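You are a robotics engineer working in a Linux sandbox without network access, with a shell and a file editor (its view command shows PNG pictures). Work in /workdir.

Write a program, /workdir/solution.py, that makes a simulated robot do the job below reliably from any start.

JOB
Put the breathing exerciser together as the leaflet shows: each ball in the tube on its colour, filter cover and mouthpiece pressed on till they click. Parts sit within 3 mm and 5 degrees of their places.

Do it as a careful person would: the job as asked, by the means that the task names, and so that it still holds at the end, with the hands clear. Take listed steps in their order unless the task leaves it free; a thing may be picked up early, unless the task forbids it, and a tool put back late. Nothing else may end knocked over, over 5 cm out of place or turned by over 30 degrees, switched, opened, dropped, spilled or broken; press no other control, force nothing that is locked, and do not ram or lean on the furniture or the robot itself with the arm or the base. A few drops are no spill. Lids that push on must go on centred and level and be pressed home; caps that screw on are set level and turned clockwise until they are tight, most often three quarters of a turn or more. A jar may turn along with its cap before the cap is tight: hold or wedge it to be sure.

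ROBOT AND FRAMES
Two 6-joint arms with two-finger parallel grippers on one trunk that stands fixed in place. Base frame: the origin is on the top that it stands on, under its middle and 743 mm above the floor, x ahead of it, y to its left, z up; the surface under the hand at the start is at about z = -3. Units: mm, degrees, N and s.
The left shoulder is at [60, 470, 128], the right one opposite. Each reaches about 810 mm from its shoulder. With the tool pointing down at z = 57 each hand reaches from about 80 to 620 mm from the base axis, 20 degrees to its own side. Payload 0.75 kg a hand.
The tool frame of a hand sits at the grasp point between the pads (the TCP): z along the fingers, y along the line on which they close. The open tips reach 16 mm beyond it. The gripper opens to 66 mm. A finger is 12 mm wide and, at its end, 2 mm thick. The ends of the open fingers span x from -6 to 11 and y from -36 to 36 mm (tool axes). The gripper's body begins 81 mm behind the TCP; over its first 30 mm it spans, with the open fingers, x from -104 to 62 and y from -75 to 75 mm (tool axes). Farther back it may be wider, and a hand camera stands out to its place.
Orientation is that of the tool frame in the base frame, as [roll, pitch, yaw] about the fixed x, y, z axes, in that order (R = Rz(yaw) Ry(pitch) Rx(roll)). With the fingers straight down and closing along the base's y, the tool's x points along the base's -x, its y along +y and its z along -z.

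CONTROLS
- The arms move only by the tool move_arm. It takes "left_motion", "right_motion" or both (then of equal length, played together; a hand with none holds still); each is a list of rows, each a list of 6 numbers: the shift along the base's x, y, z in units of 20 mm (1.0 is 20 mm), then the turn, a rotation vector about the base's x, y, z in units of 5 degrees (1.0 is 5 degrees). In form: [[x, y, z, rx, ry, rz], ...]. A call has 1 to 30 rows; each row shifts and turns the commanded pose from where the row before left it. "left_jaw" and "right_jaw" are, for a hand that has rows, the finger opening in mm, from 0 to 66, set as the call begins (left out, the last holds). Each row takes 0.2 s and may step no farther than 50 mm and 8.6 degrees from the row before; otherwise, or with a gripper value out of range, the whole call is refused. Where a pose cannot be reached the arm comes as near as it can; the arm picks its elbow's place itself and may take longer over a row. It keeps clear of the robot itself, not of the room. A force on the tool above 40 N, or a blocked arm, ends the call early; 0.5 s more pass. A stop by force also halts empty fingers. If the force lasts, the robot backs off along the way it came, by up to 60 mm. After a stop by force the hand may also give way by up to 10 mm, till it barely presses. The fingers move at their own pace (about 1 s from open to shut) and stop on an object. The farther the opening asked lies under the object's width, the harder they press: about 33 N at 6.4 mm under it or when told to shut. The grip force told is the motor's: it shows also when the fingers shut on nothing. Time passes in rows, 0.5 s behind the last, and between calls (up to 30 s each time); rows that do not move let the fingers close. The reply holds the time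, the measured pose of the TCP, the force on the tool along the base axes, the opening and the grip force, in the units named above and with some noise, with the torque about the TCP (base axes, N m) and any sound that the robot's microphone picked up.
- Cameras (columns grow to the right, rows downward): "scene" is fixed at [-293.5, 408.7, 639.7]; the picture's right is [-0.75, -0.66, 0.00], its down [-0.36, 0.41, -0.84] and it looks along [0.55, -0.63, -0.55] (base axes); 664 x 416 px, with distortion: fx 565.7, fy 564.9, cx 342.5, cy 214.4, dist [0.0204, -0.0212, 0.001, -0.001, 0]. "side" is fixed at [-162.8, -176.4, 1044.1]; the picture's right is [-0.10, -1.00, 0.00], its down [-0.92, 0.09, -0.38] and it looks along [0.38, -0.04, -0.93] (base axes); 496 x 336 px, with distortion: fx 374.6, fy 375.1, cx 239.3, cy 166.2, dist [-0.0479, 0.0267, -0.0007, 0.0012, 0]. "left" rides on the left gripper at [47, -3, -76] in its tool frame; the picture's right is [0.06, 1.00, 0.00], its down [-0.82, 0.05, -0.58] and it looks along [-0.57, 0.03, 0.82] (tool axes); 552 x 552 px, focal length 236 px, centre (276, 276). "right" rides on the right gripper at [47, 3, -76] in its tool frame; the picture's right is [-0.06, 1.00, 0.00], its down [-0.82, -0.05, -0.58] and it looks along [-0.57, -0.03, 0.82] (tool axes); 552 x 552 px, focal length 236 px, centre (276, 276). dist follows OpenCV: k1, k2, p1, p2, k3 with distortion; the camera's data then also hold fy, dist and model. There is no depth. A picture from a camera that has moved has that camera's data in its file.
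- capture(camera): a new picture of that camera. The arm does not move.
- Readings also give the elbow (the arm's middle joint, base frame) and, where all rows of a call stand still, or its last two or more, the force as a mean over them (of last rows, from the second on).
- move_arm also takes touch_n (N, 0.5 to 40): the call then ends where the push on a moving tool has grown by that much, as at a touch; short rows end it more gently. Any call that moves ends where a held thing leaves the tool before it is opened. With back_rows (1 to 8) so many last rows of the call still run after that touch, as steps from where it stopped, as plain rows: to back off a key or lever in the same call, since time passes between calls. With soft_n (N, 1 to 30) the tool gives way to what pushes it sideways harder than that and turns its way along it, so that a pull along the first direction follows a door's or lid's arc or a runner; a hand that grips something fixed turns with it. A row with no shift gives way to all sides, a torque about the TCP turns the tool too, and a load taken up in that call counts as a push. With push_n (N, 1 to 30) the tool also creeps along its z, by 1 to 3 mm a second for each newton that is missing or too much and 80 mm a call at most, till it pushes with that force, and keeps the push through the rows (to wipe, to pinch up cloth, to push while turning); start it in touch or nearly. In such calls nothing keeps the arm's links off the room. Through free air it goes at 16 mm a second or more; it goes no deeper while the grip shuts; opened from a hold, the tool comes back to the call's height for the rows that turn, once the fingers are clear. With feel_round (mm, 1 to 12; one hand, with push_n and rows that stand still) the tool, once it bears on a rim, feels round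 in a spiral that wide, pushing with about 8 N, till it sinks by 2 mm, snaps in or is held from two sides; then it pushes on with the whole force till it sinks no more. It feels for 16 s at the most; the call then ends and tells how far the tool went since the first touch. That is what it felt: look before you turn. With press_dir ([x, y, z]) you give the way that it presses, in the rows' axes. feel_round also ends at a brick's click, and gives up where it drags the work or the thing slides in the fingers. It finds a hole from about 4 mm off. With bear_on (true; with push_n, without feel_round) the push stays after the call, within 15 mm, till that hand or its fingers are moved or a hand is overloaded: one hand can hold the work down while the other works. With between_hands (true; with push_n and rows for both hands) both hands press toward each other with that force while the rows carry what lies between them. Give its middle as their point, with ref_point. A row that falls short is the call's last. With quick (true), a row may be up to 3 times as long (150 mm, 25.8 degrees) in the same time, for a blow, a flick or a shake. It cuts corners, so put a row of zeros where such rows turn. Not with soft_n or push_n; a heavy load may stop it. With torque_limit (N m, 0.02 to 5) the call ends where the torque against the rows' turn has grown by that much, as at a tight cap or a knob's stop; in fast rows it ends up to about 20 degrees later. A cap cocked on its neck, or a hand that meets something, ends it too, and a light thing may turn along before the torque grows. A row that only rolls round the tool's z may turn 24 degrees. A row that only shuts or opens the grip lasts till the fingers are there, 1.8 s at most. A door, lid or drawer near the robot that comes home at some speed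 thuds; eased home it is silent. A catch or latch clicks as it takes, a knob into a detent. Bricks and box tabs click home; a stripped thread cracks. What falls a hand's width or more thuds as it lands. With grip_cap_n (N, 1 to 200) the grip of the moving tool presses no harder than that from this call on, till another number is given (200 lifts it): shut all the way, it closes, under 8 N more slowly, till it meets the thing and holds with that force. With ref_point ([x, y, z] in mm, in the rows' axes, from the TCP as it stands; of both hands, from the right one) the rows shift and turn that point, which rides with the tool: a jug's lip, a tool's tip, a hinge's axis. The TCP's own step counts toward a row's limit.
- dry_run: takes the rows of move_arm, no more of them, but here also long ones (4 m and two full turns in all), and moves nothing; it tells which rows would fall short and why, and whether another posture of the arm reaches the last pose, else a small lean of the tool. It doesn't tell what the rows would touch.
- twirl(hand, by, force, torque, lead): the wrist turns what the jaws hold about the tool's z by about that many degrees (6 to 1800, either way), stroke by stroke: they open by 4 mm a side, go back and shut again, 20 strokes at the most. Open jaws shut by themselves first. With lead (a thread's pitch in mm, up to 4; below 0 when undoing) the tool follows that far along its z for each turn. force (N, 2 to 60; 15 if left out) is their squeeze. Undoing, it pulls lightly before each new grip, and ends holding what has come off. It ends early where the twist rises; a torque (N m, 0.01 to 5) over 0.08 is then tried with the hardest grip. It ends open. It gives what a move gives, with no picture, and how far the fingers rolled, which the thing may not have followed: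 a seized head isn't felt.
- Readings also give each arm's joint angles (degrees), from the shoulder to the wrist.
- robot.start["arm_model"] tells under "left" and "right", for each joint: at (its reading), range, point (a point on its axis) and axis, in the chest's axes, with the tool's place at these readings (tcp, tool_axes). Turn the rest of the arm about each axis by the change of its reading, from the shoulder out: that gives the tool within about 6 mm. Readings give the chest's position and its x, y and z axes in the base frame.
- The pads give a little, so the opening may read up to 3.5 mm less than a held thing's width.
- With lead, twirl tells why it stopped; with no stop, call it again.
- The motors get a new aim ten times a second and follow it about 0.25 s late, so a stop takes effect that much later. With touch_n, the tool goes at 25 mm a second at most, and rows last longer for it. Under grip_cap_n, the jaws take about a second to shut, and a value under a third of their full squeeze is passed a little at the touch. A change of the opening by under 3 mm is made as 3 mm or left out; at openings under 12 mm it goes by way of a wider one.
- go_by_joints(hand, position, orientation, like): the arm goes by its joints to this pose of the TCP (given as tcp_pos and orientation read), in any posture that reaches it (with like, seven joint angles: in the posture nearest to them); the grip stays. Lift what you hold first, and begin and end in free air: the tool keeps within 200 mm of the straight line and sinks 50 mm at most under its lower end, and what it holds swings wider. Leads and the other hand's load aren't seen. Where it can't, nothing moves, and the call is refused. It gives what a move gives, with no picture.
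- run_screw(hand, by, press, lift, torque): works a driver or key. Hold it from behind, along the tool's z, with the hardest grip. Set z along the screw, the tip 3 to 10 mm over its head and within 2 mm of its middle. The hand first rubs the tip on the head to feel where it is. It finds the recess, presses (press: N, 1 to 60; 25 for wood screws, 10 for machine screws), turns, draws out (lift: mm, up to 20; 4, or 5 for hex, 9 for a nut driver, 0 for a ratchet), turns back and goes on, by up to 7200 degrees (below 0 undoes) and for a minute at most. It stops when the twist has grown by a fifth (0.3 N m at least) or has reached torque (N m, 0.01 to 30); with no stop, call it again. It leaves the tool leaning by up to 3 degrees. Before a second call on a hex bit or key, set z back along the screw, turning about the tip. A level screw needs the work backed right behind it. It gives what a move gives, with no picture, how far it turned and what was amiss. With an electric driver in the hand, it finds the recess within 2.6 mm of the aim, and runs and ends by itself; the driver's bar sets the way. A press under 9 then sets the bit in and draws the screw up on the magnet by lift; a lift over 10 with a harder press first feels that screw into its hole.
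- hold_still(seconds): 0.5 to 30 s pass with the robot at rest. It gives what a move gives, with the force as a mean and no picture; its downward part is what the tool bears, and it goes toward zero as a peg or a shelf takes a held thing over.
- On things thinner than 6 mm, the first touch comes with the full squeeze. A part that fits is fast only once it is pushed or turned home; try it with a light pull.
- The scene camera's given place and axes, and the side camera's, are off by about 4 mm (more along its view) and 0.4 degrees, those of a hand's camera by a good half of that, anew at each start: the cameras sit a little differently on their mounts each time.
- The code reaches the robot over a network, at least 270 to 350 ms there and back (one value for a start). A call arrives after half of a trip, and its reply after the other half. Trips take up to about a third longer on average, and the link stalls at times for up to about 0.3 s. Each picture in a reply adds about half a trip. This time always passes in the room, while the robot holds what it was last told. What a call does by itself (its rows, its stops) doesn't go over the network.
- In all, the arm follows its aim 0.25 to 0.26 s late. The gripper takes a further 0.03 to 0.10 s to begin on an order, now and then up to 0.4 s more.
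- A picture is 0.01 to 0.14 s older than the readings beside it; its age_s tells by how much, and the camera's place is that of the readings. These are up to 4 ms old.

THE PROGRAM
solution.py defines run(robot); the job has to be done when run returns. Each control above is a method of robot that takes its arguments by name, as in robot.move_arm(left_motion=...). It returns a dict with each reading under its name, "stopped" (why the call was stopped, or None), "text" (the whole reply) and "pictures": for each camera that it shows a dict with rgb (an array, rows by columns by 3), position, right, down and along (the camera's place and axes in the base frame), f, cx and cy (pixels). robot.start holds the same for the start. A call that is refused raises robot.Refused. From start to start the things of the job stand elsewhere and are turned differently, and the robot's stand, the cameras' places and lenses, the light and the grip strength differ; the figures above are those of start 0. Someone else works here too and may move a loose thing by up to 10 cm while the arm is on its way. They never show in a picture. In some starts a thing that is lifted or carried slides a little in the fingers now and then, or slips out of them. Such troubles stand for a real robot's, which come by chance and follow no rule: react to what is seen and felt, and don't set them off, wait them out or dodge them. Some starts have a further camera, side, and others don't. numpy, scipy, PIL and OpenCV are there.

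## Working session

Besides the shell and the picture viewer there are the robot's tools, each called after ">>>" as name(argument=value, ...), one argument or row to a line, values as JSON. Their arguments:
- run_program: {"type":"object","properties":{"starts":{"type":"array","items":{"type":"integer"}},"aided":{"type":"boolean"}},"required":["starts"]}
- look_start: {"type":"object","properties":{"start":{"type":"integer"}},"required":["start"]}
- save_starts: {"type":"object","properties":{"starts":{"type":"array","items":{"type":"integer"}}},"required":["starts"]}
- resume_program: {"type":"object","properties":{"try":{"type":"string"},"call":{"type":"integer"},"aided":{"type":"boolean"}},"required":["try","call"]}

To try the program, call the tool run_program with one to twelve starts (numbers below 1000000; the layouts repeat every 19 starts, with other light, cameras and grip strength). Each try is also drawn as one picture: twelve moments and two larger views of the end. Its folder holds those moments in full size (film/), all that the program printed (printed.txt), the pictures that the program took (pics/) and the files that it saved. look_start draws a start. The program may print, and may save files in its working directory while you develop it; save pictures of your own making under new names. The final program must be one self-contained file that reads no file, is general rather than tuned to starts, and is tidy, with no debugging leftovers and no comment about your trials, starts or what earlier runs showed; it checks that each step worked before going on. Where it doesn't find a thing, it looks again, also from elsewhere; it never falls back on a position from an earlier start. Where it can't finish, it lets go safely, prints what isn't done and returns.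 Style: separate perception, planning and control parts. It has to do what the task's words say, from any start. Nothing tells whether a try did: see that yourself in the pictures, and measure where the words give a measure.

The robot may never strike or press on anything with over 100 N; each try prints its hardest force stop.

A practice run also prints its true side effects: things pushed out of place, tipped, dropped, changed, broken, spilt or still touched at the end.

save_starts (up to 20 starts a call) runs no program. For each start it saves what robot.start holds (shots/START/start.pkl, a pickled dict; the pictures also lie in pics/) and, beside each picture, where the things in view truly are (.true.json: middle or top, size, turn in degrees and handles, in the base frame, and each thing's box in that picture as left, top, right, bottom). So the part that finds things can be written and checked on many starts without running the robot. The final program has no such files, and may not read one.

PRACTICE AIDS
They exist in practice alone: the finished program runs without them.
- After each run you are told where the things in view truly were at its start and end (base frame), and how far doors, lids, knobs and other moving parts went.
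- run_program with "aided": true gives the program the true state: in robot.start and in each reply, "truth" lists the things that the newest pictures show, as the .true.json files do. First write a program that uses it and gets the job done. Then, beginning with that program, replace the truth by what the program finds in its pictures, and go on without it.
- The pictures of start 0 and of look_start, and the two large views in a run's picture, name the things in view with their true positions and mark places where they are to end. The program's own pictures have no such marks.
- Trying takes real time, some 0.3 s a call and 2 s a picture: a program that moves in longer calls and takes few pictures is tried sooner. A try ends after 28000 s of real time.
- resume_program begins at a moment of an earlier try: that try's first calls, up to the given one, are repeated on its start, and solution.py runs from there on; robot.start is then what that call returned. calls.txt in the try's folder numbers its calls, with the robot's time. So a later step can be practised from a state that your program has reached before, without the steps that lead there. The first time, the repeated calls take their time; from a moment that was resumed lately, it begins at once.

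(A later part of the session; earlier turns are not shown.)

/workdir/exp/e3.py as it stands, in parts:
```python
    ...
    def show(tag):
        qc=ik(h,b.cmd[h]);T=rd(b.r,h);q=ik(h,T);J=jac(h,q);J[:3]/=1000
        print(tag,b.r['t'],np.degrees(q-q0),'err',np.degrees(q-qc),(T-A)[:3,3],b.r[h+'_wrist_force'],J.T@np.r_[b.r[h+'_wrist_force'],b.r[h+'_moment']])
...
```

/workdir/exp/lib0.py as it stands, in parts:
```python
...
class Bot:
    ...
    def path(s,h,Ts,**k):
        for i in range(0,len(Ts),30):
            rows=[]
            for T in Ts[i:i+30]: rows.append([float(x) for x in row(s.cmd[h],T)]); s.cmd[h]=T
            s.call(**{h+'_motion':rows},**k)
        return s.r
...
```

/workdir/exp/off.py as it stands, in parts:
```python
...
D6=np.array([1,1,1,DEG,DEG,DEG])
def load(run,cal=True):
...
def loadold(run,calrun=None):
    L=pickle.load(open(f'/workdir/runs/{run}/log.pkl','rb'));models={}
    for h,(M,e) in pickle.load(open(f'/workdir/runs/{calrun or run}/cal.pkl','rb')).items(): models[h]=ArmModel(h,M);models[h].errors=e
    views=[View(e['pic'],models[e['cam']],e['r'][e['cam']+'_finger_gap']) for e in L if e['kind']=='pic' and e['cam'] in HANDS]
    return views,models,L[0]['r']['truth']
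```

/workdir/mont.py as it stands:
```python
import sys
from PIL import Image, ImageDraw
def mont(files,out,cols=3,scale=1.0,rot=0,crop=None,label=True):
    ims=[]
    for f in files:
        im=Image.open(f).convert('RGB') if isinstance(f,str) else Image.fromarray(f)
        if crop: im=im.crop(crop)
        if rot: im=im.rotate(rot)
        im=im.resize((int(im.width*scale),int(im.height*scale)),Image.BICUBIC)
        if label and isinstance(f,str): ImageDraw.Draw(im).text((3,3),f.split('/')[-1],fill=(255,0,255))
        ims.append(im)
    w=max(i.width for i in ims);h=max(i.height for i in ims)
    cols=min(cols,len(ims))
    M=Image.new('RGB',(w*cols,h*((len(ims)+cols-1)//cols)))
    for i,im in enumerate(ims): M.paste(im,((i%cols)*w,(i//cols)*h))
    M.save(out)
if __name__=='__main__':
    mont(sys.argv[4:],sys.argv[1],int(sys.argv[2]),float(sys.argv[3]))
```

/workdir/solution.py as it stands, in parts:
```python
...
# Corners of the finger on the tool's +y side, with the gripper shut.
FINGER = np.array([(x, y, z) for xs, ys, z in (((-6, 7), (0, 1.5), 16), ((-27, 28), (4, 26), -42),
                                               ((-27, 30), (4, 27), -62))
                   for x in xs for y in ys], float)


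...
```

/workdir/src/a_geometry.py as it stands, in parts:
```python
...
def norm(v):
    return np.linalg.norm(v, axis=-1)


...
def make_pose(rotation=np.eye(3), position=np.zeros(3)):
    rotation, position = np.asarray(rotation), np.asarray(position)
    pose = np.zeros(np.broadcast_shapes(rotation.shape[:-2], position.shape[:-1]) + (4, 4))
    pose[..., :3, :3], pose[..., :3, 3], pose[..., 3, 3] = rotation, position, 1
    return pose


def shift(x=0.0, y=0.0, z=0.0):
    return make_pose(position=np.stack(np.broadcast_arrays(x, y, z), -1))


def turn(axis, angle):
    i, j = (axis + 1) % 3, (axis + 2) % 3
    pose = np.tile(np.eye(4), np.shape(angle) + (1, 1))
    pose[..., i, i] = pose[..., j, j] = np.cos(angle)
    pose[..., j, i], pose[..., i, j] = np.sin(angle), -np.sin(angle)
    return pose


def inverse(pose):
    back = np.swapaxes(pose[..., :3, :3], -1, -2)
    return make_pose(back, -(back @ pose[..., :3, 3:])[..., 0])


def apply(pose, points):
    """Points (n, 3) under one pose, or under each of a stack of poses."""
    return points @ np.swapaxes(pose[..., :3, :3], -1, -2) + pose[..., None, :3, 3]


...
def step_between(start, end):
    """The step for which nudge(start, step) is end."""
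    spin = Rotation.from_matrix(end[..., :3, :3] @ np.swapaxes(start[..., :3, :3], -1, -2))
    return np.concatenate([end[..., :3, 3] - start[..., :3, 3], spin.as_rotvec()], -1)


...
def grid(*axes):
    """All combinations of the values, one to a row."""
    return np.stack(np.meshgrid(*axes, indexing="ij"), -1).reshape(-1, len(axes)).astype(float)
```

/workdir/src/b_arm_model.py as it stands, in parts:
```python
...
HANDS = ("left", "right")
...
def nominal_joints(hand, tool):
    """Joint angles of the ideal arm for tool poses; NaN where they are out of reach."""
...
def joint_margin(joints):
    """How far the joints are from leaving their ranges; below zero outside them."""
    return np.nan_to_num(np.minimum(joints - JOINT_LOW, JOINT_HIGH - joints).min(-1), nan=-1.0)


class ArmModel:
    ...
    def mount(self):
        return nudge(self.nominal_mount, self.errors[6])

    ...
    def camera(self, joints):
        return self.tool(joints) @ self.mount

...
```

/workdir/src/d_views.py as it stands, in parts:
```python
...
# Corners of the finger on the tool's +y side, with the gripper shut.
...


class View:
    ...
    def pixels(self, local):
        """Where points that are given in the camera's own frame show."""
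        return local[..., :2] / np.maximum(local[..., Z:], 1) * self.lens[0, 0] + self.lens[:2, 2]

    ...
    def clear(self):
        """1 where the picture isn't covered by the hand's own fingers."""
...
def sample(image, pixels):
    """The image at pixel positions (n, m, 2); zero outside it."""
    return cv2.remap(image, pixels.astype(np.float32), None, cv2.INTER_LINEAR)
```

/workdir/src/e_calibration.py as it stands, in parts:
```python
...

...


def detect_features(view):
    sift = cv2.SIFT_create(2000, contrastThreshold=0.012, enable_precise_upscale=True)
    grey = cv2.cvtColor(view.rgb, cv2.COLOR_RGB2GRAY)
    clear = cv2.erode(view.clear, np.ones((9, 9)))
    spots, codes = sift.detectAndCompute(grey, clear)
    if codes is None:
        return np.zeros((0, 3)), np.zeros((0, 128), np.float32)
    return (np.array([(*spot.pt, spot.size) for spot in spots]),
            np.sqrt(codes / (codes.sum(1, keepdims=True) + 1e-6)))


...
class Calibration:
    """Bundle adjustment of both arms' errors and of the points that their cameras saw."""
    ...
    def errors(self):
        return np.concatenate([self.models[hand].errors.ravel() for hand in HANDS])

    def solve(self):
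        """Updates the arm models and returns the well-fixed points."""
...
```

View /workdir/tmp/a.png

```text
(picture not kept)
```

```bash
cd /workdir && python3 - <<'E'
s=open('src/d_views.py').read()
s=s.replace('''FINGER = np.array([(x, y, z) for xs, ys, z in (((-6, 7), (0, 1.5), 16), ((-27, 28), (4, 26), -42),
                                               ((-27, 30), (4, 27), -62))
                   for x in xs for y in ys], float)
''','''FINGER = np.vstack([grid((-1.5, 9), (0, 1), (16,)), grid((-24, 22), (4, 26), (-34,)),
                    grid((-26, 29), (4, 27), (-46,)), grid((-21, 24), (5, 27), (-72,))])
# The outline of that finger's end, as its camera sees it.
FINGERTIP = np.array([(12.7, 9.33, -4), (8.83, 0, 16), (-1.44, 0, 16), (-7.8, 1.5, -4)])
''')
open('src/d_views.py','w').write(s)
s=open('src/e_calibration.py').read()
s=s.replace('''def detect_features(view):''','''def locate_mount(views):
    """Sets where one hand's camera sits, from where its open fingertips show."""
    view, model = views[0], views[0].model
    picture = np.percentile([v.rgb[..., 0] for v in views], 65, axis=0).astype(np.float32)
    lines = [((FINGERTIP + [0, view.gap / 2, 0]) * [1, side, 1])[::side] for side in (-1, 1)]
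    ends = np.array([pair for line in lines for pair in zip(line, line[1:])])
    points = np.vstack([a + (b - a) * np.linspace(0.15, 0.85, 10)[:, None] for a, b in ends])
    along = np.repeat(ends[:, 1] - ends[:, 0], 10, 0)
    for reach in (20, 10, 5, 3, 3):
        axes, local = model.mount[:3, :3], apply(inverse(model.mount), points)
        planes = np.cross(local, along @ axes)
        planes /= norm(planes[:, :2])[:, None]
        offsets = np.arange(-reach, reach, 0.25)
        lanes = view.pixels(local)[:, None] + planes[:, None, :2] * offsets[:, None]
        miss = offsets[ndimage.gaussian_filter1d(sample(picture, lanes), 3, order=1).argmax(1)]
        weight = 1 / (1 + (3 * miss / reach) ** 2)
        slopes = -planes @ axes.T * view.lens[0, 0] / local[:, Z:]
        model.errors[6, :3] += np.linalg.lstsq(slopes * weight[:, None], miss * weight)[0]


def detect_features(view):''')
open('src/e_calibration.py','w').write(s)
E
cat > exp/t_cal2.py <<'E'
exec(open('/workdir/exp/off.py').read())
rng=np.random.default_rng(0)
def compare(models,ref):
    A=[];B=[];rel=[]
    for h in HANDS:
        s=1 if h=='right' else -1
        T=shift(rng.uniform(130,560,300),s*rng.uniform(-450,100,300),rng.uniform(10,120,300))@turn(Z,rng.uniform(-3,3,300))@turn(Y,rng.uniform(0,.8,300))@turn(Z,rng.uniform(-3,3,300))@turn(Y,np.pi)
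        q=nominal_joints(h,T);q2=nominal_joints(h,shift(z=70)@T);m=(joint_margin(q)>0)&(joint_margin(q2)>0);q=q[m];q2=q2[m]
        A.append(models[h].camera(q));B.append(ref[h].camera(q))
        rel.append(step_between(*[inverse(M[h].camera(q2))@M[h].camera(q)@shift(0,-20,130) for M in(models,ref)])[:,:3])
    A=np.vstack(A);B=np.vstack(B);a=A[:,:3,3];b=B[:,:3,3];R=Rotation.align_vectors(b-b.mean(0),a-a.mean(0))[0].as_matrix();G=make_pose(R,b.mean(0)-R@a.mean(0))
    return (step_between(G@A,B)/D6).std(0),np.sqrt((np.vstack(rel)**2).mean(0)),round(100*(norm(a-a.mean(0)).mean()/norm(b-b.mean(0)).mean()-1),2)
for s in map(int,sys.argv[1:]):
    run=f'007_start{s}';views,models,tr,_=load(run,False);t=time.time()
    for h in HANDS: locate_mount([v for v in views if v.model.hand==h])
    c=Calibration(views,models);P=c.solve()
    z0=[t for t in tr if 'base' in t['name']][0]['foot_top_z'][0]
    m=(abs(P[:,2]-z0)<6)&(P[:,0]>0)&(P[:,0]<650)&(abs(P[:,1])<600)
    print(s,round(time.time()-t),len(P),m.sum(),np.median(c.miss).round(2),np.sort(np.bincount(c.view,c.miss<1))[:5],*[models[h].errors[6,:3] for h in HANDS])
    pickle.dump(({h:m.errors for h,m in models.items()},P),open(f'/workdir/runs/{run}/cal2.pkl','wb'))
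    if os.path.exists(f'/workdir/runs/003_start{s}'): print('    ',*compare(models,loadold(f'003_start{s}')[1]))
    if s==0: mont([(v.rgb*(0.5+0.5*v.clear[...,None])+(1-v.clear[...,None])*np.array([0,0,60])).astype(np.uint8) for v in views],'/workdir/tmp/a.png',6,0.55)
E
python3 exp/t_cal2.py 0 1 2 3 4 5 > tmp/o1 & python3 exp/t_cal2.py 6 7 8 9 10 11 > tmp/o2; wait; cat tmp/o1 tmp/o2
```

```text
0 5 209 1 0.23 [ 0.  0.  0.  5. 10.] [ 1.74  3.7  -2.98] [-3.46 -0.43 -0.42]
1 6 261 35 0.27 [ 2.  3.  7. 16. 20.] [ 2.57 -0.62  2.22] [-2.34 -1.16 -2.21]
     [0.85 0.98 0.75 0.13 0.2  0.09] [0.2  0.24 0.38] 0.14
2 4 229 30 0.23 [ 0.  1.  5.  9. 15.] [-0.33  0.63  1.46] [ 3.74 -0.33 -3.11]
     [0.61 0.76 0.54 0.1  0.14 0.05] [0.3  0.21 0.18] 0.09
3 5 237 9 0.26 [0. 0. 0. 0. 0.] [-0.91  0.7   2.51] [-1.36 -0.13  1.92]
4 6 228 22 0.26 [ 0.  1.  3.  4. 10.] [-0.13 -1.04  0.7 ] [ 0.21 -1.04 -1.33]
5 4 218 27 0.27 [ 2.  3.  6. 11. 11.] [ 2.45 -0.94  2.6 ] [-1.88  0.02  3.6 ]
6 5 283 37 0.27 [ 0.  0.  8. 11. 13.] [ 1.88 -1.1   0.51] [-2.18 -0.36 -1.93]
7 4 230 16 0.27 [ 0.  1.  7. 13. 14.] [ 2.06  1.08 -0.88] [ 3.78  1.06 -2.79]
8 3 170 2 0.26 [0. 1. 2. 3. 3.] [ 0.15 -0.04  1.62] [ 1.25  1.5  -0.97]
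     [0.74 0.74 0.48 0.08 0.09 0.08] [0.15 0.11 0.11] 0.07
9 3 212 42 0.26 [0. 0. 0. 2. 8.] [-0.05  0.62  2.2 ] [ 1.85 -1.18 -1.71]
10 4 264 17 0.28 [ 3.  6.  6. 14. 15.] [-0.67 -2.16  2.2 ] [-1.2  -1.7  -0.55]
     [0.62 0.93 0.45 0.14 0.14 0.1 ] [0.16 0.17 0.14] -0.0
11 5 317 13 0.27 [ 0.  3.  7. 12. 14.] [ 0.39  0.14 -0.39] [ 0.34 -0.7   2.15]
     [0.6  0.59 0.49 0.04 0.11 0.05] [0.19 0.2  0.23] 0.03
```

View /workdir/tmp/a.png

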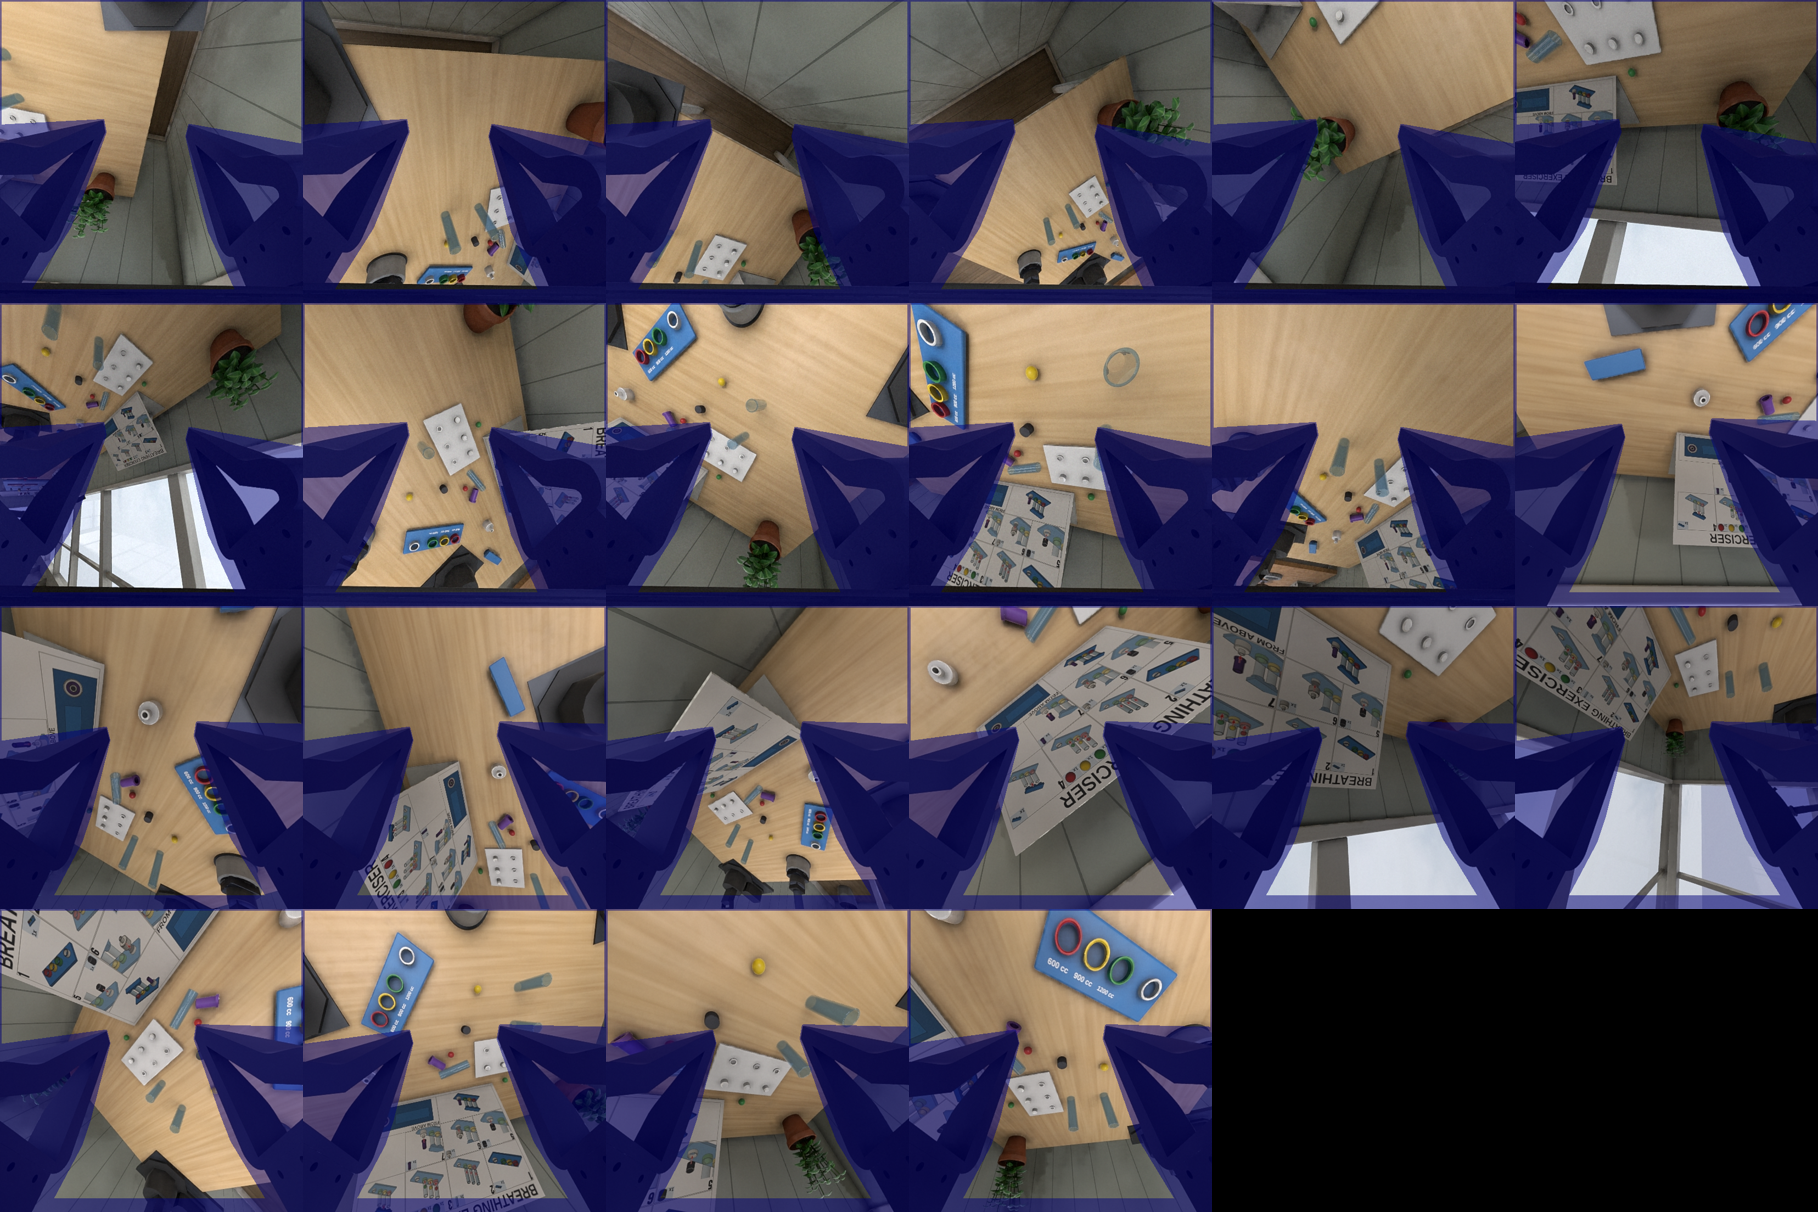

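```bash
cd /workdir && ls src exp runs && wc -l src/* && cat src/a_geometry.py src/b_arm_model.py src/c_shapes.py
```

```text
exp:
an1.py
ba0.py
ba1.py
ba2.py
e1.py
e2.py
e3.py
e4.py
e5.py
fit0.py
fit1.py
id1.py
id2.py
lay.py
lib0.py
off.py
ortho.py
rec.py
t_cal.py
t_cal2.py
t_carve.py
t_fing.py

runs:
002_start0
003_start1
003_start10
003_start11
003_start13
003_start2
003_start8
004_start1
005_start18
006_start18
007_start0
007_start1
007_start10
007_start11
007_start2
007_start3
007_start4
007_start5
007_start6
007_start7
007_start8
007_start9

src:
a_geometry.py
b_arm_model.py
c_shapes.py
d_views.py
e_calibration.py
j_control.py
   83 src/a_geometry.py
   78 src/b_arm_model.py
  154 src/c_shapes.py
   53 src/d_views.py
  169 src/e_calibration.py
  101 src/j_control.py
  638 total
"""Puts the breathing exerciser together.

Sections: geometry, arm model, shapes, perception, planning, control and the job itself.
Lengths are in mm and angles in radians; a pose is a 4 x 4 matrix in the base frame.
"""
import itertools
from dataclasses import dataclass, field
from functools import cached_property

import cv2
import numpy as np
from scipy import ndimage, sparse
from scipy.sparse.csgraph import connected_components
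from scipy.spatial.transform import Rotation

# ======================================================================================
# Geometry
# ======================================================================================

DEG = np.pi / 180
X, Y, Z = range(3)
UP = np.array([0.0, 0.0, 1.0])


def norm(v):
    return np.linalg.norm(v, axis=-1)


def unit(v):
    return v / (norm(v)[..., None] + 1e-12)


def make_pose(rotation=np.eye(3), position=np.zeros(3)):
    rotation, position = np.asarray(rotation), np.asarray(position)
    pose = np.zeros(np.broadcast_shapes(rotation.shape[:-2], position.shape[:-1]) + (4, 4))
    pose[..., :3, :3], pose[..., :3, 3], pose[..., 3, 3] = rotation, position, 1
    return pose


def shift(x=0.0, y=0.0, z=0.0):
    return make_pose(position=np.stack(np.broadcast_arrays(x, y, z), -1))


def turn(axis, angle):
    i, j = (axis + 1) % 3, (axis + 2) % 3
    pose = np.tile(np.eye(4), np.shape(angle) + (1, 1))
    pose[..., i, i] = pose[..., j, j] = np.cos(angle)
    pose[..., j, i], pose[..., i, j] = np.sin(angle), -np.sin(angle)
    return pose


def inverse(pose):
    back = np.swapaxes(pose[..., :3, :3], -1, -2)
    return make_pose(back, -(back @ pose[..., :3, 3:])[..., 0])


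def apply(pose, points):
    """Points (n, 3) under one pose, or under each of a stack of poses."""
    return points @ np.swapaxes(pose[..., :3, :3], -1, -2) + pose[..., None, :3, 3]


def nudge(pose, step):
    """The pose shifted by step[:3] and turned about its origin by the vector step[3:]."""
    step = np.asarray(step, float)
    spin = Rotation.from_rotvec(step[..., 3:]).as_matrix()
    return make_pose(spin @ pose[..., :3, :3], pose[..., :3, 3] + step[..., :3])


def step_between(start, end):
    """The step for which nudge(start, step) is end."""
    spin = Rotation.from_matrix(end[..., :3, :3] @ np.swapaxes(start[..., :3, :3], -1, -2))
    return np.concatenate([end[..., :3, 3] - start[..., :3, 3], spin.as_rotvec()], -1)


def cross_matrix(v):
    return np.cross(np.eye(3), v[..., None, :])


def grid(*axes):
    """All combinations of the values, one to a row."""
    return np.stack(np.meshgrid(*axes, indexing="ij"), -1).reshape(-1, len(axes)).astype(float)


# ======================================================================================
# Arm model
# ======================================================================================

HANDS = ("left", "right")
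SHOULDER = {"left": np.array([60.0, 470.0, 128.0]), "right": np.array([60.0, -470.0, 128.0])}
JOINT_AXES = (Z, Y, Y, Z, Y, Z)
UPPER_ARM, ELBOW_OFFSET, FOREARM, HAND_LENGTH = 300.0, 60.0, 300.0, 199.7
LINKS = shift([0, ELBOW_OFFSET, 0, 0, 0, 0], 0, [0, UPPER_ARM, FOREARM, 0, 0, HAND_LENGTH])
# The part of each joint's range that keeps off its stops and off singular postures.
JOINT_LOW, JOINT_HIGH = DEG * np.array([[-150, -70, 33, -160, 16, -165],
                                        [150, 66, 168, 160, 120, 165]])


def nominal_joints(hand, tool):
    """Joint angles of the ideal arm for tool poses; NaN where they are out of reach."""
    wrist = tool[..., :3, 3] - HAND_LENGTH * tool[..., :3, Z] - SHOULDER[hand]
    upper, kink = np.hypot(UPPER_ARM, ELBOW_OFFSET), np.arctan2(ELBOW_OFFSET, UPPER_ARM)
    cosine = (norm(wrist) ** 2 - upper ** 2 - FOREARM ** 2) / (2 * upper * FOREARM)
    bend = np.arccos(np.where(abs(cosine) <= 1, cosine, np.nan))
    waist = np.arctan2(wrist[..., Y], wrist[..., X])
    lean = (np.arctan2(norm(wrist[..., :2]), wrist[..., Z])
            - np.arctan2(FOREARM * np.sin(bend), upper + FOREARM * np.cos(bend)))
    rest = turn(Y, -lean - bend) @ turn(Z, -waist) @ tool
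    return np.stack([waist, lean - kink, bend + kink,
                     np.arctan2(rest[..., Y, Z], rest[..., X, Z]),
                     np.arccos(np.clip(rest[..., Z, Z], -1, 1)),
                     np.arctan2(rest[..., Z, Y], -rest[..., Z, X])], -1)


def joint_margin(joints):
    """How far the joints are from leaving their ranges; below zero outside them."""
    return np.nan_to_num(np.minimum(joints - JOINT_LOW, JOINT_HIGH - joints).min(-1), nan=-1.0)


class ArmModel:
    """Where an arm truly is for given joint readings.

    errors holds a small shift and turn ahead of each joint and, last, of the camera's mount.
    """

    def __init__(self, hand, mount=np.eye(4)):
        self.hand, self.nominal_mount = hand, mount
        self.errors = np.zeros((7, 6))

    @property
    def mount(self):
        return nudge(self.nominal_mount, self.errors[6])

    def frames(self, joints):
        """The frame of each joint, ahead of its turn, and last that of the tool."""
        pose, frames = make_pose(position=SHOULDER[self.hand]), []
        for k, error in enumerate(nudge(np.eye(4), self.errors[:6])):
            frames.append(pose @ error)
            pose = frames[-1] @ turn(JOINT_AXES[k], joints[..., k]) @ LINKS[k]
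        return np.stack(np.broadcast_arrays(*frames, pose), -3)

    def tool(self, joints):
        return self.frames(joints)[..., 6, :, :]

    def camera(self, joints):
        return self.tool(joints) @ self.mount

    def joints(self, tool):
        """The joint readings at which the tool has the given poses."""
        wanted = joints = nominal_joints(self.hand, tool)
        for _ in range(4):
            error = wanted - nominal_joints(self.hand, self.tool(joints))
            joints = joints + (error + np.pi) % (2 * np.pi) - np.pi
        return joints

    def jacobian(self, joints, point):
        """Shift of a point that rides on the tool, and the tool's turn, for each joint."""
        frames = self.frames(joints)[:6]
        axes = frames[range(6), :3, JOINT_AXES]
        return np.hstack([np.cross(axes, point - frames[:, :3, 3]), axes]).T


# ======================================================================================
# Shapes
# ======================================================================================

@dataclass(eq=False)
class Solid:
    """A profile of (r, z) corners, anticlockwise, swept round a point or round a rectangle."""

    profile: list
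    centre: tuple = (0, 0)
    core: tuple = (0, 0)

    def __post_init__(self):
        self.profile = np.array(self.profile, float)
        self.radius, self.top = self.profile.max(0)
        self.bottom = self.profile[:, 1].min()

    def sweep(self, pitch):
        """Places on the core, each with the outward headings before and after it."""
        steps = max(2, round(self.radius * np.pi / 2 / pitch))
        corners = np.array([(1, 1), (-1, 1), (-1, -1), (1, -1)]) * self.core
        stations = []
        for k, (corner, following) in enumerate(zip(corners, np.roll(corners, -1, 0))):
            headings = (k + np.linspace(0, 1, steps + 1)) * np.pi / 2
            stations += [(*corner, a, b) for a, b in zip(headings, headings[1:])]
            stations += [(*place, headings[-1], headings[-1])
                         for place in spaced(corner, following, pitch)]
        return np.array(stations)

    def edges(self, pitch):
        """Points on the edges between facets, each with both facets' normals: (n, 3, 3)."""
        stations = self.sweep(pitch)
        origin = np.c_[stations[:, :2] + self.centre, np.zeros(len(stations))]
        before, after = stations[:, 2:].T
        middle = (before + after) / 2

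        def around(heading, r, z):
            return np.c_[r * np.cos(heading), r * np.sin(heading), np.full(len(heading), z)]

        sides = np.roll(self.profile, -1, 0) - self.profile
        normals = unit(sides[:, ::-1] * [1, -1])
        edges = []
        for k, corner in enumerate(self.profile):
            if corner[0] > 0:
                edges.append(np.stack([origin + around(middle, *corner),
                                       around(middle, *normals[k - 1]),
                                       around(middle, *normals[k])], 1))
            if normals[k][0] > 0:
                for place in spaced(corner, corner + sides[k], pitch):
                    edges.append(np.stack([origin + around(middle, *place),
                                           around(before, *normals[k]),
                                           around(after, *normals[k])], 1)[after > before])
        return np.vstack(edges)

    def outward(self, points):
        """How far points lie outside the core, seen from above."""
        beyond = abs(points[..., :2] - self.centre) - self.core
        a, b = beyond[..., 0], beyond[..., 1]
        return np.hypot(np.maximum(a, 0), np.maximum(b, 0)) + np.minimum(np.maximum(a, b), 0)

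    def distance(self, points):
        """Signed distance to the solid with its profile filled out to a rectangle."""
        a = self.outward(points) - self.radius
        b = np.maximum(points[..., Z] - self.top, self.bottom - points[..., Z])
        return np.hypot(np.maximum(a, 0), np.maximum(b, 0)) + np.minimum(np.maximum(a, b), 0)

    def contains(self, points):
        r, z = np.maximum(self.outward(points), 1e-3), points[..., Z]
        inside = np.zeros(r.shape, bool)
        for (r0, z0), (r1, z1) in zip(self.profile, np.roll(self.profile, -1, 0)):
            if z0 != z1:
                inside ^= ((z0 > z) != (z1 > z)) & (r < r0 + (z - z0) * (r1 - r0) / (z1 - z0))
        return inside


def spaced(start, end, pitch):
    """The middles of the pieces, each about pitch long, into which a line divides."""
    count = round(norm(end - start) / pitch)
    return start + (end - start) * (np.arange(count)[:, None] + 0.5) / max(count, 1)


def ring(inner, outer, bottom, top, bevel_low=0.0, bevel_high=0.0, **where):
    """A tube, or with inner 0 a rod or a slab, with bevelled ends."""
    def side(r, inward):
        corners = [(r + inward * bevel_low, bottom), (r, bottom + bevel_low),
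                   (r, top - bevel_high), (r + inward * bevel_high, top)]
        return list(dict.fromkeys(corners))
    return Solid(side(outer, -1) + side(inner, 1 if inner else 0)[::-1], **where)


@dataclass(eq=False)
class Shape:
    """A kind of thing. Its origin is the middle of its foot and z is up, as it is assembled."""

    name: str
    colour: str
    solids: list
    pitch: float = 1.5

    @cached_property
    def edges(self):
        return np.vstack([solid.edges(self.pitch) for solid in self.solids])

    @cached_property
    def height(self):
        return max(solid.top for solid in self.solids)

    @cached_property
    def half_size(self):
        return np.r_[abs(self.edges[:, 0, :2]).max(0), self.height / 2]

    def distance(self, points):
        return np.min([solid.distance(points) for solid in self.solids], 0)

    def contains(self, points):
        return np.any([solid.contains(points) for solid in self.solids], 0)


@dataclass(eq=False)
class Thing:
    shape: Shape
    pose: np.ndarray

    @property
    def middle(self):
        return self.pose[:3, 3] + self.pose[:3, Z] * self.shape.height / 2

    def distance(self, points):
        return self.shape.distance(apply(inverse(self.pose), points))


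PLATE, RIM = 12.0, 26.0
TUBE_SOCKETS = {"red": (-74.0, 8.0), "yellow": (-30.0, 8.0), "green": (14.0, 8.0)}
FILTER_SOCKET = (76.0, 8.0)
COVER_SHOULDER = 30.0

BASE = Shape("base", "blue",
             [ring(0, 2, 0, PLATE, 1, 1, core=(108, 43))]
             + [ring(15, 18, PLATE, RIM, 0, 0.8, centre=at) for at in TUBE_SOCKETS.values()]
             + [ring(13, 16, PLATE, RIM, 0, 0.8, centre=FILTER_SOCKET)], pitch=2.5)
TUBE = Shape("tube", "clear", [ring(12, 14, 0, 100)], pitch=2.0)
BALLS = {colour: Shape(colour + " ball", colour,
                       [Solid([(10 * np.sin(a).round(6), 10 - 10 * np.cos(a))
                               for a in np.linspace(0, np.pi, 17)])], pitch=2.0)
         for colour in TUBE_SOCKETS}
BRIDGE = Shape("bridge", "blue",
               [ring(0, 1.5, 12, 22, 0.8, 0.8, core=(64.5, 17.5))]
               + [ring(15, 18, 0, 12, 0.8, 0, centre=(x, 0)) for x in (-44, 0, 44)], pitch=2.0)
FILTER = Shape("filter", "dark", [ring(0, 12, 0, 24)])
COVER = Shape("cover", "white", [ring(17, 20, 0, 27, 0.8, 0), ring(0, 20, 27, COVER_SHOULDER, 0, 1),
                                 ring(4.5, 7.5, COVER_SHOULDER, 44, 0, 0.8)])
MOUTHPIECE = Shape("mouthpiece", "purple", [ring(8.5, 14.5, 0, 6), ring(8.5, 11.5, 6, 50, 0, 0.8)])
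```

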